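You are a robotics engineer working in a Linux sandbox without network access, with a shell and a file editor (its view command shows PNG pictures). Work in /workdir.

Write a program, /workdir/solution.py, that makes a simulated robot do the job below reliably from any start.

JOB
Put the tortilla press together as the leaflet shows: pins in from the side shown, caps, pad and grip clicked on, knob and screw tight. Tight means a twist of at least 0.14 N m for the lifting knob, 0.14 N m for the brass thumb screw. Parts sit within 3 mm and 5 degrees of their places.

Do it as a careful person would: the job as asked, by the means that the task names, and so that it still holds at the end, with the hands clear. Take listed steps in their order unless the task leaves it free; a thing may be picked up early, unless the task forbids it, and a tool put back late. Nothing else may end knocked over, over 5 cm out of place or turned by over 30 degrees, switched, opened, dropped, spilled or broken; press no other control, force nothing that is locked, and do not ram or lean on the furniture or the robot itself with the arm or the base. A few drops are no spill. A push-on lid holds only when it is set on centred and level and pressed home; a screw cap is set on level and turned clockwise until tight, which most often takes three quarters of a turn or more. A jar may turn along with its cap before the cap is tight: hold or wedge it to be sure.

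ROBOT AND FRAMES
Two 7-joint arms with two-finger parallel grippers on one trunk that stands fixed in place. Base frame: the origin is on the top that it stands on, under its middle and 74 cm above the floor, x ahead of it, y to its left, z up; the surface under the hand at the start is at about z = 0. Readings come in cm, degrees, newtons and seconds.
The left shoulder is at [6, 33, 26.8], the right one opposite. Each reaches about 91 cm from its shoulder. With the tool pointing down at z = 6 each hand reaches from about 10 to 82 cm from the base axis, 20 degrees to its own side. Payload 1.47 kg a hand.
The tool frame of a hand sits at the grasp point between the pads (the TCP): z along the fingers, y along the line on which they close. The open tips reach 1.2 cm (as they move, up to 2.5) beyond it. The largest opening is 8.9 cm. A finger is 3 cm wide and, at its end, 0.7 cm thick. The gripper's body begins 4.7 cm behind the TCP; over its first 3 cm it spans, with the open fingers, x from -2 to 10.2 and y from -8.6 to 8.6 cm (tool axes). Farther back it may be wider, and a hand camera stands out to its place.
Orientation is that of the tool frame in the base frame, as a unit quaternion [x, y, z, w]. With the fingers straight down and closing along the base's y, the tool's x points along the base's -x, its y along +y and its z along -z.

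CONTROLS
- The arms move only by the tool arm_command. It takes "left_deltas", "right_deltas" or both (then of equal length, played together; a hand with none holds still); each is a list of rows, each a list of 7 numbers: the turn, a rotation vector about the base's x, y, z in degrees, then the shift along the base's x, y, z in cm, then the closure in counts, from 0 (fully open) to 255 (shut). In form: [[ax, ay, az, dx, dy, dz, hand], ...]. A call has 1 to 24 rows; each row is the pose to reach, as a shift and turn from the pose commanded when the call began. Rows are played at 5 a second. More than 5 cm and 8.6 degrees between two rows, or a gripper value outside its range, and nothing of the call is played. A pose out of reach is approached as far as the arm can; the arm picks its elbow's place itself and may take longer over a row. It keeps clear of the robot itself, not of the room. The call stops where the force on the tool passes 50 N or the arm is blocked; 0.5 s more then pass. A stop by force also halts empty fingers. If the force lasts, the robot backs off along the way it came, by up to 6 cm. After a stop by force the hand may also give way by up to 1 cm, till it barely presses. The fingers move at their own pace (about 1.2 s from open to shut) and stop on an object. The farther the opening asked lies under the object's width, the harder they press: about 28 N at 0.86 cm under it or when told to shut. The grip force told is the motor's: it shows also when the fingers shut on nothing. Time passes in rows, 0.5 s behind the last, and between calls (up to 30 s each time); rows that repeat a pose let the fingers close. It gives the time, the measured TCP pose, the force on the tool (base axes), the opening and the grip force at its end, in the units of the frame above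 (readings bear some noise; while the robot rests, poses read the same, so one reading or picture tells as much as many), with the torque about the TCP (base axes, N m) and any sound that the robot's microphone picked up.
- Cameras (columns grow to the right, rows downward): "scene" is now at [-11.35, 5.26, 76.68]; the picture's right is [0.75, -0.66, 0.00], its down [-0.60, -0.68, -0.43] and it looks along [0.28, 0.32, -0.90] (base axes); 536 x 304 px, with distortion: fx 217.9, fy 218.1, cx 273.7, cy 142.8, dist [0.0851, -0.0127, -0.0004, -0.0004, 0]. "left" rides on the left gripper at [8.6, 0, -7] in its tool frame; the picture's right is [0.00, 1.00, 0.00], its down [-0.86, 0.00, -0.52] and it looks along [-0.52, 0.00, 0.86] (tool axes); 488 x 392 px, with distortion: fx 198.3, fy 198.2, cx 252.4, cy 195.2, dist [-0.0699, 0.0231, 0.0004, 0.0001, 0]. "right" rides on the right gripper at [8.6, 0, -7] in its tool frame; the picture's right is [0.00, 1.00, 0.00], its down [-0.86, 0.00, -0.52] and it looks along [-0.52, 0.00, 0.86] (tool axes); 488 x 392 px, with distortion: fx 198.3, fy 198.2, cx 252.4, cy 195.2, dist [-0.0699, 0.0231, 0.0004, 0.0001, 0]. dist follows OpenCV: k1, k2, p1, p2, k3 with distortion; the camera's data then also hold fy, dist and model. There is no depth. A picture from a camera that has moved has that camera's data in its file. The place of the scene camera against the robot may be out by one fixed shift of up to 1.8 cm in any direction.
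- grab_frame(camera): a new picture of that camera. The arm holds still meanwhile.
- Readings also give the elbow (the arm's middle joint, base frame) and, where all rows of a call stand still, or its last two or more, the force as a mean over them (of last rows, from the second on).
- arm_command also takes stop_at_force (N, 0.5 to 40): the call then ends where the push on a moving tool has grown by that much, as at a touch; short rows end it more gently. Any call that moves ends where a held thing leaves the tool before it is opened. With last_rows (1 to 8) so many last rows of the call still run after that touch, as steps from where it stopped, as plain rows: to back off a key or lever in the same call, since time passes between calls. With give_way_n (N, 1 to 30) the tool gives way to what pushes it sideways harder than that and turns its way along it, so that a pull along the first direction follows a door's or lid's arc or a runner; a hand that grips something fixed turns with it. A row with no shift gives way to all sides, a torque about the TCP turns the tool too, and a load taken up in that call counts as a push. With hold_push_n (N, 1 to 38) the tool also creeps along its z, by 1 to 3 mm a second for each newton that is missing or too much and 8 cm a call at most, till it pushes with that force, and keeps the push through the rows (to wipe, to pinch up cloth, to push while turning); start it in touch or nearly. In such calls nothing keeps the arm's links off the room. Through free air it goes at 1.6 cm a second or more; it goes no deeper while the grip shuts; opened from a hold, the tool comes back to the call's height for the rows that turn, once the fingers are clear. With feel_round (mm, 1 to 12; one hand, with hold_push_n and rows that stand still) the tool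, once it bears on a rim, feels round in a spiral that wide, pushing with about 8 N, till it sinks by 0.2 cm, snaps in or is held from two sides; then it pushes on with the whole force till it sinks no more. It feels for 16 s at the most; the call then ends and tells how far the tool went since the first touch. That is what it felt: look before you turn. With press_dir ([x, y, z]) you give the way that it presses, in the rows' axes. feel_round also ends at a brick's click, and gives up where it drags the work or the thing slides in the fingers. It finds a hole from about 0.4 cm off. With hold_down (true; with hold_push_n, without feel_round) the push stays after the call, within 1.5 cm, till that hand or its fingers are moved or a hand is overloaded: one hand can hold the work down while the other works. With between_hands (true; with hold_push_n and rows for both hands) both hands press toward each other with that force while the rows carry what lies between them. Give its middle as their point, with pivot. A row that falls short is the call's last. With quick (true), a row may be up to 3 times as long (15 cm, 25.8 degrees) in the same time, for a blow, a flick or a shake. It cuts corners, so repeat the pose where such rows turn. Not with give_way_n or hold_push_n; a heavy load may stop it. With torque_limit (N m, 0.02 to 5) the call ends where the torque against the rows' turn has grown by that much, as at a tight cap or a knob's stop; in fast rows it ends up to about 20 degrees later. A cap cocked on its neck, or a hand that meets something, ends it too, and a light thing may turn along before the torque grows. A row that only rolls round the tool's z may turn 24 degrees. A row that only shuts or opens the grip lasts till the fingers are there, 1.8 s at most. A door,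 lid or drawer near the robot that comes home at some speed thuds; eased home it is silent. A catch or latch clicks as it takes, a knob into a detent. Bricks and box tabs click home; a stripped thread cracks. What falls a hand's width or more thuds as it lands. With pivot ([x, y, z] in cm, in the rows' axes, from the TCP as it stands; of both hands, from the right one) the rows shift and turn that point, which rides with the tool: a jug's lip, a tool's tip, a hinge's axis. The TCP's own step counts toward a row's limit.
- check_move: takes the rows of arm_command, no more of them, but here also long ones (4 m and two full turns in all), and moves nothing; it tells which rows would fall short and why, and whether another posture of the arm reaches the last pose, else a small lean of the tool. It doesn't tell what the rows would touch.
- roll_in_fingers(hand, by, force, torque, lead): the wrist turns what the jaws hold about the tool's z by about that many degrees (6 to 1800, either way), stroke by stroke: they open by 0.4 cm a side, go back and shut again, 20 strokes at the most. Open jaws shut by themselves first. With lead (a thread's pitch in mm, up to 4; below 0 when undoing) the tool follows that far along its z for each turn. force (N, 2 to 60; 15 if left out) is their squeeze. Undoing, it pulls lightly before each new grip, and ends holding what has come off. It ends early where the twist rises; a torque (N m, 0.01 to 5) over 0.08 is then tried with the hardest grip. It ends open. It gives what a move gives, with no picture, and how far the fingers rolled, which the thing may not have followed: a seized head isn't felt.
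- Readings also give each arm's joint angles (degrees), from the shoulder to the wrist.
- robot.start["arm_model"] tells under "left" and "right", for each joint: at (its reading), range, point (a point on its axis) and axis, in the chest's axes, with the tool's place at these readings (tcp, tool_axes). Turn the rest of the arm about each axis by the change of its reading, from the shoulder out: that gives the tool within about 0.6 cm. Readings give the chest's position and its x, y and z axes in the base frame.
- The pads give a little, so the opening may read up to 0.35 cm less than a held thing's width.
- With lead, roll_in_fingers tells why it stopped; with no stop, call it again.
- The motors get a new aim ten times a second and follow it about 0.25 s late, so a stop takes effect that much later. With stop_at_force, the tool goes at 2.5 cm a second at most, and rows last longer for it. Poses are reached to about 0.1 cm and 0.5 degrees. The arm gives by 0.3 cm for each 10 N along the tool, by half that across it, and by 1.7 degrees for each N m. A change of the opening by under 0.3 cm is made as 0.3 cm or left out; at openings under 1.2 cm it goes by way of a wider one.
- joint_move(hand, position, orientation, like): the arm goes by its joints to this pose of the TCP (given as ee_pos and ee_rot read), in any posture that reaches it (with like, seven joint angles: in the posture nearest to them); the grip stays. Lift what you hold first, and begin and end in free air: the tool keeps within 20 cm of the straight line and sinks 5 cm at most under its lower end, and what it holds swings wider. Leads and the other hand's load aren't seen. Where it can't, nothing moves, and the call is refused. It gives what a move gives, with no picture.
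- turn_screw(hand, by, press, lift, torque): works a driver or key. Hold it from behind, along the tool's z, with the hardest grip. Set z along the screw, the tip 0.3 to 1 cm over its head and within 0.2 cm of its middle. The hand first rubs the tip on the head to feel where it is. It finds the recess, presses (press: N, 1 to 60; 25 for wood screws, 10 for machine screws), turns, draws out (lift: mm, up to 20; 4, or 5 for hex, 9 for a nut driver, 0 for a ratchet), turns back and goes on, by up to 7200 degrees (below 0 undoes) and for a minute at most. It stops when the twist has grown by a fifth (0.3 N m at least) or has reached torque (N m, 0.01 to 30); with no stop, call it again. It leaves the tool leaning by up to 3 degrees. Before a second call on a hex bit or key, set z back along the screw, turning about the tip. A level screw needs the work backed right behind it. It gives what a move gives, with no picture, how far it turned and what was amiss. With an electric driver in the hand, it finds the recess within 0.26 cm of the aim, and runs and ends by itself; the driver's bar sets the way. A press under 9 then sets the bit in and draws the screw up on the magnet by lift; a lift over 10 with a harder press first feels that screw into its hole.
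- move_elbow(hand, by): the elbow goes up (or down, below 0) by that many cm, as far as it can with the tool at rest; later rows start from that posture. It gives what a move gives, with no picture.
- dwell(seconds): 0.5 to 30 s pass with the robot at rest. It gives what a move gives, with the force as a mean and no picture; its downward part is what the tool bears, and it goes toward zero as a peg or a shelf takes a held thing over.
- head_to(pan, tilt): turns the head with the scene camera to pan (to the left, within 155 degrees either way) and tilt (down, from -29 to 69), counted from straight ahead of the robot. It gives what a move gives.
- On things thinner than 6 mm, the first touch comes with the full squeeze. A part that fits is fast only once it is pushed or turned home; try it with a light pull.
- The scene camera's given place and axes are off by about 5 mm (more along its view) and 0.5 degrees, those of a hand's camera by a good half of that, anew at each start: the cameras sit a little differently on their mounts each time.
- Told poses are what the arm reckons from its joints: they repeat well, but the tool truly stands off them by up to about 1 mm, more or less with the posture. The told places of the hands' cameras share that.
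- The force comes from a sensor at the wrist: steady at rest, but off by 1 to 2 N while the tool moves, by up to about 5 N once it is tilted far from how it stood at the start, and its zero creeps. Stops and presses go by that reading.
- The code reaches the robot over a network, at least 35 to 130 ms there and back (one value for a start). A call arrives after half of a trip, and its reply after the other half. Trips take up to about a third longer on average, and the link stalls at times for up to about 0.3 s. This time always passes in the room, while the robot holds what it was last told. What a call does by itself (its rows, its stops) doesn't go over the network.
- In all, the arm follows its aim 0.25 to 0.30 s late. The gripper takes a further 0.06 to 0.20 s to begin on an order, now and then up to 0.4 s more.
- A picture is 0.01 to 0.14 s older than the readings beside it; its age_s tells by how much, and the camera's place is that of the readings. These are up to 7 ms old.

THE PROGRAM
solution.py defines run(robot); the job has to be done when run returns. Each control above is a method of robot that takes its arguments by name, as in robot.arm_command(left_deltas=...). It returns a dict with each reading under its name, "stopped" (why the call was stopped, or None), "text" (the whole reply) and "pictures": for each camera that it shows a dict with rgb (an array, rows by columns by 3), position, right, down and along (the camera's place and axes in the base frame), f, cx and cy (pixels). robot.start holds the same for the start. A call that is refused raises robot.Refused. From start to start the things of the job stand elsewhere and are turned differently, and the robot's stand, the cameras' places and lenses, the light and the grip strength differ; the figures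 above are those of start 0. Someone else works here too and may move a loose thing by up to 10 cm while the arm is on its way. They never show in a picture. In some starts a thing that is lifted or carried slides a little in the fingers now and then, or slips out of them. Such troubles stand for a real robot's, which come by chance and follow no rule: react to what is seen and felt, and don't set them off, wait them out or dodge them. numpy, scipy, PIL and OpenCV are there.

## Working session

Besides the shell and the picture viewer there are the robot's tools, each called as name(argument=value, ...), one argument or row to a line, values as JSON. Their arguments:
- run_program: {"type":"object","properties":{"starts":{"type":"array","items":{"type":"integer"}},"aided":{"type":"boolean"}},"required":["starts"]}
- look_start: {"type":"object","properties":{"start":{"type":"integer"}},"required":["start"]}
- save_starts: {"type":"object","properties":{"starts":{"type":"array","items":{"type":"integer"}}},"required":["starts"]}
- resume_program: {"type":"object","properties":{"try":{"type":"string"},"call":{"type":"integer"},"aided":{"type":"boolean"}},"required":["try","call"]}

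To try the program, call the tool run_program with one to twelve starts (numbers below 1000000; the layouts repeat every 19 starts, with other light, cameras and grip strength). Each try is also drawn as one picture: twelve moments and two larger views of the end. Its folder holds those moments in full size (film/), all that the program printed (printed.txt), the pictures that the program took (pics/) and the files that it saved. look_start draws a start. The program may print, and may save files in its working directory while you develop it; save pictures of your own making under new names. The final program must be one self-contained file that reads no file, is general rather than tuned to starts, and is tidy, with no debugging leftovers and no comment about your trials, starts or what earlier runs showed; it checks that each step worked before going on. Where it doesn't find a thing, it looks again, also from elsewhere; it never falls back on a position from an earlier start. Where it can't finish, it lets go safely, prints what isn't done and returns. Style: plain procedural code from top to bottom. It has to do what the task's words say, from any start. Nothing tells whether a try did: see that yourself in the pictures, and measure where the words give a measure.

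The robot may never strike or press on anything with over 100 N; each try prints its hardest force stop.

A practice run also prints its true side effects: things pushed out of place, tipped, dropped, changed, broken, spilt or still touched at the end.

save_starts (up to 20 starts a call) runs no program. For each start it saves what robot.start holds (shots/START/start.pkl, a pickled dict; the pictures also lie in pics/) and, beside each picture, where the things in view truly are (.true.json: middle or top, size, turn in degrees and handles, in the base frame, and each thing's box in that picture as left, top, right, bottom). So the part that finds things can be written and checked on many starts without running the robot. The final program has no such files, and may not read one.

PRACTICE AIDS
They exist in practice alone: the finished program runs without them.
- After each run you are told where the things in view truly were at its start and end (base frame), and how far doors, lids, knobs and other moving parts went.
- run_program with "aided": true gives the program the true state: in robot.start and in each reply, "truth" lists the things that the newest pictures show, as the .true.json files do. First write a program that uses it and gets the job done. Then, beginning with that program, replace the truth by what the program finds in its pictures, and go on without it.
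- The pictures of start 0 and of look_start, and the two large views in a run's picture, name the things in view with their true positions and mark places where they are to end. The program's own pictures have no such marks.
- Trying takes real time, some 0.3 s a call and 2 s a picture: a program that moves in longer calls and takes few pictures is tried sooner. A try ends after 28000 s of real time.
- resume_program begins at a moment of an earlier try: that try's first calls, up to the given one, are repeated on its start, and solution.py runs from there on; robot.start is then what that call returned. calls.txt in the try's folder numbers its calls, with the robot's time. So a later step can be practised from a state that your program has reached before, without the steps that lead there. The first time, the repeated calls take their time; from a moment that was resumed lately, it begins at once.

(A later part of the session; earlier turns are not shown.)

```bash
cd /workdir && cat src/g_find.py src/n_run.py
```

```text
# ---------------------------------------------------------------- finding parts by their colours

CELL = 0.25
CORNER = np.array([-15.0, -60.0])
GRID = np.stack(np.meshgrid(np.arange(380), np.arange(680), indexing="ij"), axis=-1) * CELL + CORNER
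WOOD = {}


def cells(points):
    """Row and column indices of points in the maps of the table."""
    index = np.rint((np.asarray(points)[..., :2] - CORNER) / CELL).astype(np.int32)
    return np.clip(index[..., 0], 0, GRID.shape[0] - 1), np.clip(index[..., 1], 0, GRID.shape[1] - 1)


def fill_hull(image, uv, value):
    hull = cv2.convexHull(np.rint(uv * 8).astype(np.int32))
    cv2.fillConvexPoly(image, hull, float(value), shift=3)


def covered(view, part, T):
    """The pixels that a shape covers."""
    mask, local = np.zeros(view["rgb"].shape[:2], np.uint8), inverse(eye_of(view)) @ T
    for piece in part:
        if "corners" in piece and at(local, piece["corners"])[:, 2].min() > 1.5:
            fill_hull(mask, pixels(view, at(local, piece["corners"])), 1)
    return mask


def grown(mask, by):
    return cv2.dilate(mask, cv2.getStructuringElement(cv2.MORPH_ELLIPSE, (2 * by + 1, 2 * by + 1)))


def ramp(values, start, end):
    return np.clip((values - start) / (end - start), 0, 1)


def colours(view):
    """How much each pixel looks like each sort of surface, judged against the table's wood; and which show the room."""
    if "colours" not in view:
        own = [covered(view, part, T) for part, T in (view["hand"], (view["robot"], np.eye(4)), *view["loads"])]
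        room = 1 - grown(np.max(own, axis=0), 3)
        red, green, blue = np.log(view["soft"] + 6).transpose(2, 0, 1)
        tones = np.stack([green, red - green, green - blue], axis=-1)
        wood = WOOD.get(view["camera"], np.array([4.8, 0.2, 0.35]))
        for tolerance in ([0.7, 0.1, 0.12], [0.3, 0.05, 0.06]):
            alike = (abs(tones - wood) < tolerance).all(axis=-1) & (room > 0)
            if alike.mean() > 0.04:
                bright = tones[alike][tones[alike][:, 0] > np.percentile(tones[alike][:, 0], 90) - 0.35]
                wood = np.median(bright, axis=0)
        WOOD.setdefault(view["camera"], wood)
        light, warm, yellow = (tones - wood).transpose(2, 0, 1)
        grey = ramp(warm, -0.05, -0.12) * ramp(yellow, -0.12, -0.21) * ramp(yellow, -0.62, -0.5)
        glint = ramp(view["soft"][..., 0], 225, 245) * ramp(yellow, -0.1, 0.05) * ramp(light, 0.4, 0.55)
        view["colours"] = {
            "room": room.astype(np.float32), "light": light,
            "white": grey * ramp(light, -0.25, 0.1), "metal": grey * ramp(light, -0.7, -0.4), "dark": grey * ramp(light, -0.15, -0.45),
            "gold": np.maximum(ramp(yellow, 0.15, 0.35) * ramp(abs(warm), 0.2, 0.13), glint),
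            "blue": ramp(yellow, -0.48, -0.62), "red": ramp(warm - yellow, 0.3, 0.45) * ramp(yellow, -0.05, -0.12),
            "wood": ramp(abs(warm), 0.12, 0.07) * ramp(abs(yellow), 0.2, 0.12) * ramp(light, -0.6, -0.35),
            "brown": ramp(abs(warm - 0.05), 0.14, 0.09) * ramp(abs(yellow + 0.09), 0.16, 0.1) * ramp(light, -0.15, -0.35)}
    return view["colours"]


def shows(view, point):
    local = at(inverse(eye_of(view)), [point])
    uv = pixels(view, local)
    return bool(local[0, 2] > 2 and in_picture(view, uv, 8)[0] and sample(colours(view)["room"], uv[None])[0, 0] > 0.5)


def from_above(views, sorts, height):
    """Maps of some sorts of surface on a level plane, and of where any view shows that plane."""
    sums = np.zeros(GRID.shape[:2] + (len(sorts) + 1,), np.float32)
    plane = np.dstack([GRID, np.full(GRID.shape[:2], height)])
    for view in views:
        local = at(inverse(eye_of(view)), plane)
        uv, tones = pixels(view, local), colours(view)
        steep = (eye_of(view)[2, 3] - height) / np.linalg.norm(local, axis=-1)
        weight = sample(tones["room"], uv) * in_picture(view, uv) * (local[..., 2] > 2) * steep ** 8
        sums += np.dstack([sample(tones[sort], uv) * weight for sort in sorts] + [weight])
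    seen = sums[..., -1] > 1e-3
    return [sums[..., i] / np.maximum(sums[..., -1], 1e-3) * seen for i in range(len(sorts))], seen.astype(np.float32)


def likely_places(name, views, allowed, count):
    """The middles and yaws at which the outline of a part fits its colour best, seen from above."""
    kind = kind_of(name)
    small = kind in ("cap", "pad", "knob", "screw")
    discs = [disc for disc in ("liner", "plate") if BEARER.get(disc) == name]
    sorts = {COLOUR[member] for member in [kind] + discs}
    pieces = shape_of(name) + [piece for disc in discs for piece in placed(SHAPES[disc], SEATS[disc][1])]
    (wood, brown, *own), seen = from_above(views, ("wood", "brown", *sorts), 0.8 if kind in ("liner", "plate", "board") else 1.6)
    own, half = np.minimum(sum(own), 1), int((np.ptp(CORNERS[kind], axis=0).max() * 0.65 + 2.5) / CELL)
    best, best_yaw = np.full(own.shape, -9.0, np.float32), np.zeros(own.shape)
    for yaw in [0] if small else range(0, 360, 10):
        inside, T = np.zeros((2 * half + 1,) * 2, np.uint8), resting(name, (0, 0), yaw, RESTS.get(kind, (0,))[0])
        for piece in pieces:
            if "corners" in piece:
                fill_hull(inside, at(T, piece["corners"])[:, 1::-1] / CELL + half, 1)
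        around = grown(inside, 6) - grown(inside, 2)
        if small:
            inside = 1 - grown(1 - inside, 1)
        share = [cv2.filter2D(layer, -1, (mask / mask.sum()).astype(np.float32), borderType=cv2.BORDER_CONSTANT)
                 for layer, mask in ((own, inside), (seen, inside), (own, around), (np.minimum(wood + brown, 1), around), (seen, around))]
        score = share[0] / np.maximum(share[1], 0.7) + (0.5 * share[3] - share[2]) / np.maximum(share[4], 0.5)
        best, best_yaw = np.maximum(best, score), np.where(score > best, yaw, best_yaw)
    best[~allowed] = -9
    places = []
    for _ in range(count):
        peak = np.unravel_index(best.argmax(), best.shape)
        if best[peak] > 0.5:
            places.append((GRID[peak], best_yaw[peak], float(best[peak])))
        best[np.linalg.norm(GRID - GRID[peak], axis=-1) < (3 if small else 8)] = -9
    return places


def screens(name, T):
    """As much of a round part's neighbours as stands higher than its bulk, and so may hide it."""
    level = at(T, BULK[kind_of(name)])[2]
    pieces = [at(place, piece["corners"]) for part, place in neighbours(name, T) for piece in part if "corners" in piece]
    return [{"corners": np.maximum(corners, [-np.inf, -np.inf, level])} for corners in pieces if corners[:, 2].max() > level + 0.3]


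def colour_match(name, T, views, hiding=()):
    """How much more of the part's colour lies inside its outline than around it. What is hidden counts for little."""
    inner, outer, weights = [], [], []
    for view in views:
        tones, mask = colours(view), covered(view, PLAIN[kind_of(name)], T)
        free = tones["room"] > 0
        for part, place in borne_by(name, T):
            free &= covered(view, part, place) == 0
        own, inside = tones[COLOUR[kind_of(name)]], free & (grown(1 - mask, 1) == 0)
        inner.append(own[inside])
        weights.append(1 - 0.85 * covered(view, hiding, np.eye(4))[inside])
        outer.append(own[free & (grown(mask, 4) > grown(mask, 1))])
    inner, outer, weights = map(np.concatenate, (inner, outer, weights))
    return float(np.average(inner, weights=weights) - outer.mean()) if min(len(inner), len(outer)) > 5 else 0.0


def ends_match(name, T, views):
    """Above zero where the part's open end shows a hole and its closed end none, below zero the other way round."""
    kind, votes = kind_of(name), []
    for view, outward in itertools.product(views, (-1, 1)) if kind in FACE else ():
        eye, centre = eye_of(view)[:3, 3], at(T, Z * CORNERS[kind][:, 2].max() * (outward > 0))
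        facing, (up, across, _) = unit(eye - centre) @ T[:3, 2] * outward, axes_about(T[:3, 2], eye - centre).T
        spots = np.array([centre + up * rise + across * side for rise in (-0.12, 0, 0.12) for side in (-FACE[kind], FACE[kind], -0.1, 0.1)])
        uv, in_hand = project(view, spots), inverse(view["tool"])
        if facing > 0.2 and in_picture(view, uv).all() and not hidden_by(view["hand"][0], at(in_hand, eye), at(in_hand, spots)).any():
            light = sample(colours(view)["light"], uv[None]).reshape(3, 4)
            hole = ramp((light[:, :2].min(axis=1) - light[:, 2:].mean(axis=1)).max(), 0.12, 0.35)
            votes.append(-outward * (hole - (1 - hole) * ramp(facing, 0.2, 0.8)))
    return float(np.clip(np.sum(votes), -1, 1))


def fit_thing(name, T, views, freedom=ON_FLOOR, pivot=None, reaches=WIDE, whole=True):
    """Fits a thing among its neighbours; if whole, together with the parts that are known to be fast on it."""
    riders = [other for other in family(name) if whole and other in DONE]
    part = shape_of(name) + [piece for other in riders for piece in placed(shape_of(other), inverse(WORLD[name]) @ WORLD[other])]
    pivot = frame(middle_of(name, T)) if pivot is None else pivot
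    return fit(part, T, views, freedom, pivot, reaches, neighbours(name, T, riders))


def judged(name, T, views, freedom=ON_FLOOR, reaches=WIDE):
    """Fits a thing; gives a mark for the fit, at best about 2, and the frame."""
    T, share = fit_thing(name, T, views, freedom, reaches=reaches)
    hiding = screens(name, T) if kind_of(name) in RESTS and name not in BEARER else ()
    return share + colour_match(name, T, views, hiding) + 0.2 * ends_match(name, T, views), T


def best_rest(name, point, floor, views):
    """Tries all the ways in which a round part can lie where the views show it at a point. Gives the best mark and frame."""
    kind, sight = kind_of(name), point - np.mean([eye_of(view)[:3, 3] for view in views], axis=0)
    tries = []
    for tilt in RESTS[kind] + LEANS.get(kind, ()):
        for yaw in [0] if tilt in (0, 180) else range(0, 360, 30):
            T = resting(name, point, yaw, tilt, floor)
            bulk = at(T, BULK[kind])
            T = shifted(T, point + sight * (bulk[2] - point[2]) / sight[2] - bulk)
            T, share = fit(shape_of(name), T, views, ON_FLOOR, frame(at(T, BULK[kind])), (8, 5, 3))
            tries.append((share + colour_match(name, T, views) + (tilt in (0, 180)), tilt, T))
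    found = []
    for _, tilt, T in sorted(tries, key=lambda tried: -tried[0])[:7]:
        if tilt in RESTS[kind]:
            found.append(judged(name, T, views, reaches=NARROW))
        mark, T = judged(name, T, views, ANYHOW)
        lowest = at(T, CORNERS[kind])[:, 2].min()
        if len(views) > 1 and lowest > -0.2 and (lowest > floor + 0.6 or abs(angle(T[:3, 2], Z) - rest_of(name, T)) > 9):
            found.append((mark - 0.2, T))
    return max(found, key=lambda tried: tried[0], default=(0.0, None))


def stripe_match(T, views):
    """How much whiter the front wall of a base is than its back wall."""
    whiteness = [0.0]
    for view in views:
        spots = project(view, at(T, [[(x, end * 11.15, 3.4) for x in np.linspace(-2, 2, 9)] for end in (-1, 1)]))
        shown = in_picture(view, spots) * sample(colours(view)["room"], spots)
        grey = sample(colours(view)["metal"] * ramp(colours(view)["light"], -0.5, -0.2), spots)
        whiteness.append(float(np.mean((grey - 0.3) * shown, axis=1) @ [1, -1]))
    return max(whiteness, key=abs)


def search(name, views, allowed):
    """Looks for a part all over some views. Gives the best mark and frame."""
    kind, found = kind_of(name), [(0.0, None)]
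    floors = heights({other: T for other, T in all_but(name).items() if other in ("base", "board", "liner", "plate")})
    for middle, yaw, score in likely_places(name, views, allowed, 3):
        near = [view for view in views if shows(view, (*middle, 1.0))]
        near = sorted(near, key=lambda view: np.linalg.norm(eye_of(view)[:2, 3] - middle))[:3]
        if not near:
            continue
        floor = 0.0 if kind in ("base", "board") else float(np.median(floors[np.linalg.norm(GRID - middle, axis=-1) < 1]))
        if kind in RESTS:
            tries = [best_rest(name, np.r_[middle, 1.6], floor, near)]
        elif kind in ("liner", "plate"):
            tries = [judged(name, resting(name, middle, yaw, 0, floor) @ flat(0, 0, turned), near) for turned in range(0, 360, 30)]
        else:
            starts = NEARBY if family(name) and score > 0.9 else NEARBY[:1]
            yaws = [yaw, yaw + 180] + ([heading(WORLD[name][:3, 0])] if name in WORLD else [])
            tries = [judged(name, resting(name, middle, turned, 0, floor) @ start, near) for turned in yaws for start in starts]
        if kind in ("base", "board") and name in WORLD:
            tries = [(mark + 0.2 * T[:3, 0] @ WORLD[name][:3, 0], T) for mark, T in tries]
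        elif kind == "base":
            tries = [(mark + 0.4 * stripe_match(T, near), T) for mark, T in tries]
        elif kind == "board":
            tries = [(mark + 0.2 * sum(colour_match(part, T @ CRADLES[part], near) for part in CRADLES), T) for mark, T in tries]
        found += [(mark + score - 1.3, T) for mark, T in tries]
    return max(found, key=lambda tried: tried[0])


# ---------------------------------------------------------------- the job

def work_on(name):
    """Does the next thing that is needed to get a part home."""
    if LOAD and (LOAD["name"] != name or LOAD["misses"] > 2 or not LOAD["way"]["fitting"]):
        set_down()
    elif LOST:
        find(next(iter(LOST)))
    elif LOAD:
        deliver(name)
    elif NOW.get("roomy for") != name and BEARER.get(name) != SEATS[name][0]:
        NOW["roomy for"] = name
        make_room(3.0 if "plate" in BEARER else 1.5)
    elif name not in BEARER and kind_of(name) in RESTS and name not in INSPECTED:
        inspect(name)
    elif BEARER.get(name) != SEATS[name][0]:
        fetch(name)
    else:
        SECURE[kind_of(name)](name)
        put(name, seat_of(name))
        DONE.add(name)


def assemble():
    """Works through the leaflet's steps that are not done. Tells whether all of them are done then."""
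    rounds, troubles = dict.fromkeys(SEATS, 0), dict.fromkeys(SEATS, 0)
    while len(DONE) < len(SEATS):
        name = next(name for name in SEATS if name not in DONE)
        if rounds[name] > 70 or troubles[name] > 15:
            return False
        rounds[name] += 1
        NOW["troubles"] = troubles[name]
        try:
            work_on(name)
        except Trouble as trouble:
            print("%s: %s" % (name, trouble))
            troubles[name] += 1
            if LOAD:
                LOAD["misses"] += 1
    return True


def clear_away():
    """Puts down what is still held and takes the hands clear."""
    for action in (lambda: LOAD and set_down(), lambda: LOAD and let_go(LOAD["hand"], OPEN_GAP), lambda: glide(BUSY[0], PARK[BUSY[0]])):
        try:
            action()
        except Trouble as trouble:
            print(trouble)


def run(robot):
    NOW.update(robot.start, robot=robot, snaps=0, surveys=0, shoves=0)
    LOST.update(dict.fromkeys(("base", "board", "liner", "plate", "pad", "knob", "screw")))
    if assemble():
        DONE.difference_update(("plate", "back pin", "lever", "front pin"))
        assemble()
    clear_away()
    missing = [name for name in SEATS if name not in DONE]
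    print("Not done: " + ", ".join(missing) if missing else "The press is put together.")
```

```bash
cd /workdir && cat src/l_steps.py src/m_secure.py
```

```text
# ---------------------------------------------------------------- taking and placing

# How far from its seat a part has entered, the force that ends its way in, and the sideways offsets to try if it misses.
ACROSS = [(0, 0), (0.2, 0), (-0.2, 0), (0, 0.2), (0, -0.2)]
ALONG_HINGE = [(x, 0) for x in (0, 0.12, -0.12, 0.25, -0.25, 0.4, -0.4)]
ENTRY = {"liner": (0.0, 3, [(0, 0)]), "plate": (1.3, 3, ALONG_HINGE), "lever": (1.3, 3, ALONG_HINGE),
         "pin": (6.3, 6, [(0, 0), (0.35, 0), (-0.35, 0), (0.7, 0), (0, 0.3), (0, -0.3)]), "cap": (0.1, 6, [(0, 0)]),
         "grip": (5.9, 10, [(0, 0), (0.3, 0), (-0.3, 0), (0, 0.25), (0, -0.25)]),
         "pad": (0.2, 7, ACROSS), "knob": (0.55, 4, ACROSS), "screw": (0.85, 4, ACROSS)}


def let_go(hand, opening):
    """Opens the fingers and draws them back."""
    if LOAD:
        WORLD[LOAD["name"]] = load_frame()
        LOAD.clear()
    set_gap(hand, opening)
    move(hand, backed(hand, tool(hand), 3.0), 1.0)


def close_at(hand, goal, name):
    """Lowers the open fingers round a part and shuts them on it."""
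    kind = kind_of(name)
    settle(hand, backed(hand, goal, 2.5))
    if push(hand, goal, 6, 0.5) <= 0.27:
        settle(hand, goal)
        set_gap(hand, 0)
    if abs(gap(hand) - WIDTH[kind]) > 0.38:
        why = "did not close on" if CLOSURE[hand] == 255 else "met something on their way to"
        FAILED.append((hand, goal))
        let_go(hand, OPENING[kind])
        if name not in BEARER:
            forget(name)
        raise Trouble("the fingers %s the %s" % (why, name))


def grasp(name, way):
    """Goes to a loose part, looks where it is now, and shuts the fingers on it. Gives its frame in the tool's axes."""
    hand, start, views = way["hand"], way["start"], []
    travel(hand, lifted(hand, start @ way["grasp"], 8 * Z))
    set_gap(hand, OPENING[kind_of(name)])
    for _ in range(2):
        if views:
            move(hand, backed(hand, start @ way["grasp"], 2.5))
        views.append(look(hand))
        check_loose(name, views)
        T = WORLD[name]
        start = T if kind_of(name) in HANDLES else frame(T[:3, 3], axes_about(T[:3, 2], start[:3, 0]))
        if apart(start, way["start"]) > 1.5:
            raise Trouble("the %s lies otherwise than it seemed" % name)
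    close_at(hand, start @ way["grasp"], name)
    held = inverse(tool(hand)) @ start
    centred = inverse(way["grasp"])
    held[:3, :3] = Rotation.align_vectors([Y], [held[:3, :3] @ centred[1, :3]])[0].as_matrix() @ held[:3, :3]
    held[1, 3] -= at(held, way["grasp"][:3, 3])[1]
    return held


def shove(name, places, costs):
    """Shoves a thing over the table to one of some places with the shut fingers. Tells whether there was a way to."""
    way = way_to_shove(name, places, costs)
    if way:
        hand, start, heavy = way["hand"], way["start"], name == "base"
        travel(hand, lifted(hand, start, 8 * Z))
        set_gap(hand, 0)
        if push(hand, lifted(hand, start, 1.5 * Z), 3, 0.25) > 0.7 or push(hand, shifted(start, -0.4 * Z), 3, 0.25) > 0.7:
            move(hand, backed(hand, tool(hand), 4.0), 1.0)
            give_up(hand, start)
        rise = Z * (tool(hand)[2, 3] + 0.12 - start[2, 3])
        move(hand, shifted(start, rise))
        if push(hand, shifted(way["end"], rise), 32 if heavy else 9) > 2.5:
            FAILED.append((hand, start))
        shift = tool(hand)[:3, 3] - start[:3, 3] - rise
        move(hand, shifted(tool(hand), -0.8 * unit(shift)))
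        move(hand, backed(hand, tool(hand), 4.0), 1.0)
        put(name, shifted(WORLD[name], shift - 0.8 * unit(shift)))
        forget(name)
    return bool(way)


def make_room(gain=1.5):
    """Slides the base to where the hands have more room, if there is such a place: by its lugs while it is light."""
    places, costs = roomier_places((0, -8, 8, -16, 16), gain)
    way = best_way("base", WORLD["base"], places, False, costs)
    if ("plate" in BEARER or not way) and shove("base", *roomier_places((0,), gain)) or not way:
        return
    hand, held = way["hand"], grasp("base", way)
    goal = way["goal"] @ inverse(held)
    move(hand, shifted(tool(hand), 0.25 * Z))
    push(hand, shifted(goal, Z * (tool(hand)[2, 3] - goal[2, 3])), 28, 0.5)
    move(hand, shifted(tool(hand), -0.2 * Z))
    set_gap(hand, OPENING["base"])
    put("base", tool(hand) @ held)
    move(hand, shifted(tool(hand), 6 * Z))
    forget("base")


def on_table(name):
    """Whether a round part lies low enough for the press to overhang it."""
    return kind_of(name) in RESTS and at(WORLD[name], CORNERS[kind_of(name)])[:, 2].min() < BOARD_TOP + 0.5


def free_up(name):
    """Shoves the base away from a part that is hard to take, or the part to a handier place. Tells whether there was a way to."""
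    remedies = [lambda: shove(name, *handier_places(name))]
    if on_table(name) and within(name, {"base": WORLD["base"]}, 2.5):
        remedies.insert(NOW["shoves"] % 2, lambda: shove("base", *roomier_places((0,), -8.0)))
        NOW["shoves"] += 1
    return any(remedy() for remedy in remedies)


def fetch(name):
    """Takes a part in a way that gets it to its seat, or at least nearer to that."""
    if not seat_is_open(name):
        make_room(0.0)
        raise Trouble("there is no room to fit the %s" % name)
    way = way_to_seat(name, WORLD[name])
    if not way or way["cost"] > 8:
        way = cheapest([way, way_by_table(name, WORLD[name])])
    overhead = {other: WORLD[other] for other in family("base") if kind_of(other) in ("liner", "pin", "cap")}
    if name not in BEARER and (not way or way["cost"] > 21 or on_table(name) and within(name, overhead, 0.25)) and free_up(name):
        return
    if not way:
        lose(name, "can't be taken")
    hand, held = way["hand"], grasp(name, way)
    del WORLD[name]
    LOAD.update(name=name, hand=hand, way=way, taken=held, frame=held, misses=0, lay=tool(hand) @ held, cradled=BEARER.pop(name, None))
    if push(hand, lifted(hand, tool(hand), 1.5 * Z), 10, 0.5) > 0.5:
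        move(hand, LOAD["lay"] @ inverse(held), 0.5)
        let_go(hand, OPENING[kind_of(name)])
        raise Trouble("the %s is stuck" % name)


def set_down():
    """Puts the held part on the table: where that was planned, else at the handiest free spot, else where it lay."""
    name, hand, way, grasped = LOAD["name"], LOAD["hand"], LOAD["way"], inverse(LOAD["taken"])
    goal = way["goal"]
    if way["fitting"] or LOAD["misses"]:
        choices = [(LOAD["lay"][None], np.array([50.0 if LOAD["cradled"] else 0.0]))]
        choices += [releases(name, point, (rest_of(name, way["start"]),), (0.0, 0.5)) for point in free_spots(name, 6)]
        goals, costs = map(np.concatenate, zip(*choices))
        costs += placing_strain(name, hand, goals, grasped[None], False)[0] + 0.03 * np.linalg.norm(goals[:, :3, 3] - tool(hand)[:3, 3], axis=1)
        goal = goals[costs.argmin()]
    travel(hand, lifted(hand, goal @ grasped, 4.5 * Z))
    push(hand, goal @ grasped, 4, 0.3)
    let_go(hand, OPENING[kind_of(name)])
    forget(name)
    LAID.add(name)


def line_up(name):
    """Carries the held part to the start of its way in. Gives its frame on the seat."""
    hand, lead_in, views = LOAD["hand"], frame(Z * LEAD_IN[kind_of(name)]), []
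    goals = spins(name, seat_of(name))
    costs = placing_strain(name, hand, goals, inverse(LOAD["frame"])[None], True)[0]
    if not np.isfinite(costs.min()):
        LOAD["misses"] = np.inf
        raise Trouble("the %s can't be fitted as it is held" % name)
    spin = inverse(seat_of(name)) @ goals[costs.argmin()]
    planned = start = goals[costs.argmin()] @ lead_in @ inverse(LOAD["frame"])
    if name in ("plate", "lever"):
        travel(hand, hinge_viewpoint(hand, planned, 1 if name == "plate" else -1))
        views.append(look(hand))
    travel(hand, shifted(planned, 3.5 * Z))
    for lowered in (False, True):
        if lowered and push(hand, start, 6, 0.5) > 0.5:
            move(hand, shifted(start, 3.5 * Z))
            raise Trouble("something is in the way of the %s" % name)
        views.append(look(hand))
        if not lowered:
            check_load(views)
        check_bearer(name, views)
        start = seat_of(name) @ spin @ lead_in @ inverse(LOAD["frame"])
        if apart(start, planned) > 1.2:
            raise Trouble("the %s or its seat has shifted" % name)
    return seat_of(name) @ spin


def start_thread(free):
    """Gives the held knob or screw its first turn under a light press. Tells whether a pull then takes the plate along."""
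    hand, pressing = LOAD["hand"], {"hold_push_n": max(1.0, free + 4), "press_dir": [0, 0, -1]}
    play(hand, [tool(hand)] * 4, **pressing)
    move(hand, load_frame() @ FIRST_TURN @ inverse(LOAD["frame"]), **pressing)
    low = tool(hand)
    move(hand, shifted(low, 0.6 * Z))
    caught = NOW[hand + "_force"][2] < free - 1.6 or NOW["troubles"] % 6 == 5
    if caught:
        move(hand, shifted(low, -0.05 * Z))
    return caught


def deliver(name):
    """Brings the held part onto its seat and lets go of it."""
    kind, hand = kind_of(name), LOAD["hand"]
    goal, (entry, limit, offsets) = line_up(name), ENTRY[kind]

    def pose(back, offset=(0, 0)):
        level = axes_about(goal[:3, 2], Z if abs(goal[2, 2]) < 0.9 else goal[:3, 0])
        return shifted(goal, level @ [*offset, back]) @ inverse(LOAD["frame"])

    for offset in offsets:
        settle(hand, pose(LEAD_IN[kind], offset))
        free, slack = NOW[hand + "_force"][2], 0.7 if kind in ("liner", "cap", *THREADED) else 0.3
        if push(hand, pose(entry, offset), limit, 0.15) < slack and (kind not in THREADED or start_thread(free)):
            break
        move(hand, pose(LEAD_IN[kind], offset), 0.5)
    else:
        if name == "grip" and LOAD["misses"] and not LOAD["cradled"]:
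            swap_ends()
        raise Trouble("the %s does not go in" % name)
    if kind in ("plate", "lever", "pin", "grip"):
        home = pose(0.35 if kind == "grip" else -0.1, offset if kind in HANDLES else (0, 0))
        if push(hand, home, limit + (kind != "pin") * 2, 0.2 if kind in HANDLES else 0.4) > {"pin": 4.5, "lever": 0.6}.get(kind, 0.7):
            move(hand, pose(LEAD_IN[kind]), 0.5)
            DONE.discard({"back pin": "plate", "front pin": "lever"}.get(name))
            raise Trouble("the %s stops short of its seat" % name)
    let_go(hand, WIDTH[kind] + 1.2)
    WORLD[name], BEARER[name] = WORLD[name] if kind in THREADED else seat_of(name), SEATS[name][0]


# ---------------------------------------------------------------- making the parts fast

def come_to(name, tools, costs, opening, touching):
    """Brings a hand over the handiest of some tool frames, given in the axes of a part's bearer, and looks from there.

    Gives the hand, that frame's index and the views."""
    bearer, maps = SEATS[name][0], obstacles(*touching)
    table = np.array([strain(hand, WORLD[bearer] @ tools, (opening,), maps) + costs for hand in HANDS])
    if not np.isfinite(table.min()):
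        make_room(0.0)
        raise Trouble("there is no room to work on the %s" % name)
    row, index = np.unravel_index(table.argmin(), table.shape)
    hand, before, views = HANDS[row], WORLD[bearer], []
    if name in ("plate", "lever"):
        travel(hand, hinge_viewpoint(hand, before @ tools[index], -1))
        views.append(look(hand))
    travel(hand, shifted(before @ tools[index], 5 * Z))
    set_gap(hand, opening)
    views.append(look(hand))
    check_bearer(name, views)
    if apart(before, WORLD[bearer]) > 1.5:
        raise Trouble("the press has shifted")
    return hand, index, views


def holds_at_seat(name):
    """The fitting grasps of a part on its seat, in its bearer's axes, with what speaks against each."""
    tools, costs = grasps(kind_of(name), True)
    goals = spins(name, SEATS[name][1])
    return (goals[None] @ tools[:, None]).reshape(-1, 4, 4), np.repeat(costs, len(goals))


def out_of_seat(name, views):
    """Finds a part at its seat. Tells how far out it stands along its z."""
    if not on_seat(name, views):
        FAILED.append((views[-1]["camera"], views[-1]["tool"]))
        lose(name, "is not on its seat")
    return standing_out(name)


def press_till_snap(hand, direction, step):
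    """Presses on bit by bit. Tells whether a snap was heard."""
    snaps, start, before = NOW["snaps"], tool(hand)[:3, 3], np.array(NOW[hand + "_force"])
    for _ in range(14):
        stopped = move(hand, shifted(tool(hand), direction * step), step)
        if stopped or NOW["snaps"] > snaps or (before - NOW[hand + "_force"]) @ direction > 30 or (tool(hand)[:3, 3] - start) @ direction > 1.5:
            break
    return NOW["snaps"] > snaps


def check_lying(name):
    """Makes sure that the liner, the plate or the lever lies in its place, and centres it within its hinge's play."""
    hinged = {"plate": "back cap", "lever": "front cap"}.get(name) in DONE
    handles = ("knob", "screw") if hinged and name == "plate" else (name,)
    if len(handles) > 1:
        tools = np.array([SEATS[name][1] @ pointing_down(SEATS[handle][1][:3, 3] + Z * 3.7, yaw, lean) for handle in handles
                          for lean in (0, -15, 15) for yaw in (90, -90)])
        costs = np.zeros(len(tools))
    else:
        tools, costs = holds_at_seat(name)
    hand, index, views = come_to(name, tools, costs, max(OPENING[handle] for handle in handles), handles)
    if not on_seat(name, views):
        FAILED.append((hand, tool(hand)))
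        if not hinged:
            forget(name)
        raise Trouble("the %s is not seen on its seat" % name)
    off = inverse(seat_of(name)) @ WORLD[name]
    amiss = max(np.hypot(*off[:2, 3]), off[2, 3], np.linalg.norm(rotation_between(np.eye(4), off)) / 10)
    if hinged and abs(at(off, (0, 12 * (name == "lever"), 0))[0]) > 0.12:
        close_at(hand, WORLD["base"] @ tools[index], handles[index * len(handles) // len(tools)])
        let_go(hand, gap(hand) + 1.2)
    elif not hinged and amiss > (0.3 if name == "liner" else 0.45):
        del BEARER[name]
        raise Trouble("the %s lies askew" % name)


def push_pin_home(name):
    """Pushes a pin in if it stands out, or if its cap sits on it without having clicked."""
    tools, costs = holds_at_seat(name)
    hand, index, views = come_to(name, tools, costs, OPENING["pin"], (name,))
    out, cap = out_of_seat(name, views), name.replace("pin", "cap")
    if out > 0.17 or BEARER.get(cap) == SEATS[cap][0] and cap not in DONE:
        home = WORLD["base"] @ tools[index]
        close_at(hand, shifted(home, seat_of(name)[:3, 2] * out), name)
        left = push(hand, shifted(home, seat_of(name)[:3, 2] * -0.3), 6, 0.2)
        let_go(hand, WIDTH["pin"] + 1.2)
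        if left > 0.7:
            raise Trouble("the %s does not go home" % name)


def click_cap(name):
    """One finger holds the pin by pressing on its head, while the other squeezes the cap on.

    The fingers shut only as the press eases; the arm gives way sideways, so that their force goes into the cap."""
    pin, tip = name.replace("cap", "pin"), frame((-3.2, SEATS[name][1][1, 3], 4.4), turn(Y, 3))
    tools = np.array([tip @ pointing_down(X * OPEN_GAP / 2, yaw, lean) @ frame(-Z * tip_reach(OPEN_GAP))
                      for lean in (0, -12, 12) for yaw in (90, -90)])
    hand, index, views = come_to(name, tools, np.repeat([0, 1, 1], 2), OPEN_GAP, (name, pin))
    DONE.discard(pin)
    out = out_of_seat(name, views)
    if out_of_seat(pin, views) > 0.45:
        FAILED.append((hand, tool(hand)))
        raise Trouble("the %s has slid back" % pin)
    goal, snaps = shifted(WORLD["base"] @ tools[index], WORLD["base"][:3, 0] * max(0.0, out - 0.45)), NOW["snaps"]
    settle(hand, shifted(goal, 1.2 * Z))
    wanted = NOW[hand + "_force"] + 4 * WORLD["base"][:3, 0]
    if push(hand, goal, 6, 0.2) < 0.8:
        firm = (28, 30, 26)[NOW["troubles"] % 3]
        for force, closure in [(8, 0), (18, 0), (firm, 0)] + [(firm - less, 255) for less in range(0, 16, 3)] + [(2, 255)]:
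            squeezing = closure and NOW["snaps"] == snaps and (force == firm or gap(hand) < 8.5)
            CLOSURE[hand], aside = closure, (NOW[hand + "_force"] - wanted) * [1, 1, 0] * (0.025 if squeezing else 0)
            play(hand, [shifted(tool(hand), aside)] * 7, hold_push_n=force, press_dir=[0, 0, -1])
        set_gap(hand, gap(hand) + 0.8)
    move(hand, shifted(tool(hand), 3 * Z), 1.0)
    if NOW["snaps"] == snaps:
        FAILED.append((hand, goal))
        raise Trouble("the %s has not clicked" % name)
    DONE.add(pin)


def click_pad(name):
    """Presses the pad home with the shut fingers."""
    top = SEATS[name][1][2, 3] + CORNERS[name][:, 2].max()
    tools = np.array([pointing_down((0, 0, top + 0.5), yaw, lean) @ frame(-Z * tip_reach(0)) for lean in (0, -10, 10) for yaw in range(0, 360, 30)])
    hand, index, views = come_to(name, tools, np.repeat([0, 1, 1], 12), 0.0, (name,))
    out_of_seat(name, views)
    goal, snaps = WORLD["plate"] @ tools[index], NOW["snaps"]
    move(hand, shifted(goal, Z))
    push(hand, shifted(goal, -Z), 6, 0.2)
    clicked = NOW["snaps"] > snaps or press_till_snap(hand, -Z, 0.15)
    move(hand, shifted(goal, 3 * Z))
    if not clicked:
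        lose(name, "has not clicked")


def click_grip(name):
    """Takes the grip again and pushes it home; faster at each try, so that the press has no time to slide."""
    tools, costs = holds_at_seat(name)
    hand, index, views = come_to(name, tools, costs, OPENING[name], (name, "lever"))
    along = seat_of(name)[:3, 2]
    close_at(hand, shifted(WORLD["lever"] @ tools[index], along * out_of_seat(name, views)), name)
    start, clicked = tool(hand), press_till_snap(hand, -along, min(0.3 + 0.7 * NOW["troubles"], 2.4))
    move(hand, shifted(tool(hand), 0.25 * along + Z * (start[2, 3] - tool(hand)[2, 3])), 0.5)
    let_go(hand, OPENING[name])
    if not clicked:
        raise Trouble("the grip has not clicked")


def tighten(name):
    """Rolls the knob or the screw down its thread till the twist tells that it is tight."""
    place, run = SEATS[name][1][:3, 3], ENTRY[name][0]
    tools = np.array([pointing_down(place + Z * (3.65 + run), yaw) for yaw in range(0, 360, 15)])
    hand, index, views = come_to(name, tools, 0, WIDTH[name] + 1.3, (name,))
    out = out_of_seat(name, views)
    goal = frame(middle_of(name, WORLD[name]) * [1, 1, 0] + Z * (seat_of(name)[2, 3] + 3.65 + out), (WORLD["plate"] @ tools[index])[:3, :3])
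    close_at(hand, goal, name)
    stopped = None
    for _ in range(4):
        stopped = stopped or call("roll_in_fingers", hand=hand, by=1440, force=15, torque=0.21, lead=1.5 if name == "screw" else 1.0)
    let_go(hand, WIDTH[name] + 1.3)
    views = [look(hand)]
    check_bearer(name, views)
    if out_of_seat(name, views) > 0.3 or "twist" not in (stopped or ""):
        raise Trouble("the %s is not tight" % name)
    if name == "screw":
        DONE.discard("plate")


SECURE = {"liner": check_lying, "plate": check_lying, "lever": check_lying, "pin": push_pin_home, "cap": click_cap,
          "pad": click_pad, "grip": click_grip, "knob": tighten, "screw": tighten}
```

```bash
cd /workdir && cat dev/t_fall.py dev/drops.py dev/drop.py dev/e73.py dev/e72.py dev/mk.sh dev/sub.py
```

```text
exec(open('/workdir/dev/drops.py').read())
from multiprocessing import Pool
def one(a):
    run,name=a
    R,cs=case(run,name)
    if not cs: return None
    t=truth_near(name,R,cs); vs=[R.view(c) for c in cs]; t0=time.process_time(); NOW['truth']=[t] if t else []
    near=middle_of(name,LOST[name]); allowed=(GRID[...,0]>-5)&(ROOM['sheets']<8)&(np.linalg.norm(GRID-near[:2],axis=-1)<20)
    f=search_fallen(name,vs,allowed)
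    ok=lambda T: T is not None and t and np.linalg.norm(middle_of(name,T)-t['centre'])<1.2
    b=f[0]; w=[x for x in f if not ok(x[1])][0]
    return '%s %s best %.2f sc %.2f sh %.2f col %.2f %s | wrong %.2f %s cpu %.0f'%(run[2:].replace('_start',' '),name,b[0],b[2],b[3],colour_match(name,b[1],vs),terr(name,b[1]),w[0],w[1] is not None and 'sh %.2f d %.1f'%(w[3],np.linalg.norm(middle_of(name,w[1])-t['centre'])),time.process_time()-t0)
S=(12,13,14,15,16,17,18,19,20,21,23,25)
C={'pin':[('063_start%d'%s,'back pin') for s in (15,23,25)]+[('063_start15','pad')],'plate':[('063_start%d'%s,'plate') for s in S],'liner':[('063_start%d'%s,'liner') for s in S],'lever':[('062_start%d'%s,'lever') for s in (0,2,3,4,8,9)]}
if __name__=='__main__':
  with Pool(2) as p:
    for r in p.imap(one,[c for k in sys.argv[1:] for c in C[k]]):
        if r: print(r,flush=True)
"""Drop cases of logged runs: cases(run, name) -> (R, calls of the first near views)."""
exec(open('/workdir/dev/rl.py').read())
def case(run,name):
    R=Run(run)
    inj=[int(l.split()[0]) for l in open(R.dir+'/log.txt') if 'INJECT '+name in l]
    if not inj: return R,None
    return R,[c for c in sorted(R.views) if c>inj[0]][:3]
def truth_near(name,R,cs):
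    ts=[t for c in cs for t in R.views[c]['state']['NOW']['truth'] if t['name']==TN[kind_of(name)]]
    p=middle_of(name,R.views[cs[0]]['state']['LOST'][name])
    return min(ts,key=lambda t:np.linalg.norm(p-t['centre'])) if ts else None

# generic drop injection: each part in _DROP is let fall on its way to the seat, so many times
import zlib
class _End(BaseException): pass
_RNG=[None]; _travel0=travel
def _tr0(n):
    ts=[t for t in NOW.get('truth') or [] if t['name']==TN[kind_of(n)]]
    return [(t['centre'],t.get('yaw'),t.get('tilt')) for t in ts]
def travel(hand,goal):
    if LOAD and LOAD['way']['fitting'] and _DROP.get(LOAD['name'],0)>0 and not LOAD['misses']:
        name=LOAD['name']; _DROP[name]-=1; share=float(_RNG[0].choice(_SHARES))
        path=route(hand,goal); move(hand,path[0])
        rows=[path[0]]
        for T,ahead in zip(path,path[1:]):
            if np.linalg.norm(ahead[:3,3]-rows[-1][:3,3])>4 or np.linalg.norm(rotation_between(rows[-1],ahead))>7.8: rows.append(T)
        rows=rows[1:]+[path[-1]]; k=int(round(share*len(rows)))
        if share==0: rows=[path[0]]*3
        if k>14: play(hand,rows[:k-10]); rows=rows[k-10:]; k=10
        rows=(rows+rows[-1:]*4)[:k+4]; here=tool(hand); op=round(255*(1-(WIDTH[kind_of(name)]+1.0)/OPEN_GAP))
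        NOW.update(NOW['robot'].arm_command(**{hand+'_deltas':[[*map(float,rotation_between(here,T)),*map(float,T[:3,3]-here[:3,3]),255 if i<k-1 else op] for i,T in enumerate(rows)]}))
        CLOSURE[hand]=op; print('INJECT',name,'share',share,'at',tool(hand)[:3,3])
        lose(name,'was dropped')
    return _travel0(hand,goal)
_work0=work_on
def work_on(name):
    if _STOP(name): raise _End()
    return _work0(name)
_run1=run
def run(robot):
    _RNG[0]=np.random.default_rng(zlib.crc32(robot.start['pictures']['left']['rgb'].tobytes())+_SEED)
    try: _run1(robot)
    except _End: print('end')
_DROP=dict.fromkeys(SEATS,1); _SHARES=(0,.2,.4,.55,.7,.85,1.0); _SEED=1
_DEP={'liner':(),'plate':None,'back pin':('back cap',),'lever':None,'front pin':('front cap',)}
def _STOP(name):
    if name in _SKIPPED: DONE.add(name); raise Trouble('skipped')
    if NOW['troubles']>6 and not LOAD:
        print('GIVE UP',name)
        if _DEP.get(name,()) is None: return True
        for n in (name,)+_DEP.get(name,()):
            LOST.pop(n,None); _GONE.append(n)
        for n in _GONE: SEATS.pop(n,None)
        raise Trouble('skipped')
    return 'grip' in BEARER and BEARER['grip']=='lever'
_SKIPPED=[]; _GONE=[]
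def _loose(name): SEATS[name]=('plate',shifted(SEATS[name][1],Z*ENTRY[name][0]))
SECURE['knob']=SECURE['screw']=_loose
_st=start_thread
def start_thread(free):
    r=_st(free); log('thread',r,'free %.1f'%free)
    if not r: print('thread missed',LOAD['name'])
    return r
for _k in list(SEATS):
    if _k!='lever': SEATS.pop(_k)
_DROP={'lever':1}; _SHARES=(0,0,0,.3,.5,.7); _SEED=0
def _STOP(name): return NOW['troubles']>2 or (LOAD and not _DROP['lever'])
def make_room(gain=0): pass
def seat_is_open(name): return True
def hinge_viewpoint(hand,T,end): return shifted(T,4*Z)
#!/bin/bash
# mk.sh [experiment.py] : library + logger + experiment -> solution.py
cd /workdir; cat $(ls src/[a-y]_*.py) dev/x.py $1 > solution.py; python3 -c "import ast;ast.parse(open('solution.py').read())"; date
import glob
def sub(a,b):
    hits=[f for f in glob.glob('/workdir/src/*.py') if a in open(f).read()]
    assert len(hits)==1 and open(hits[0]).read().count(a)==1,(a,hits)
    s=open(hits[0]).read(); open(hits[0],'w').write(s.replace(a,b))
```

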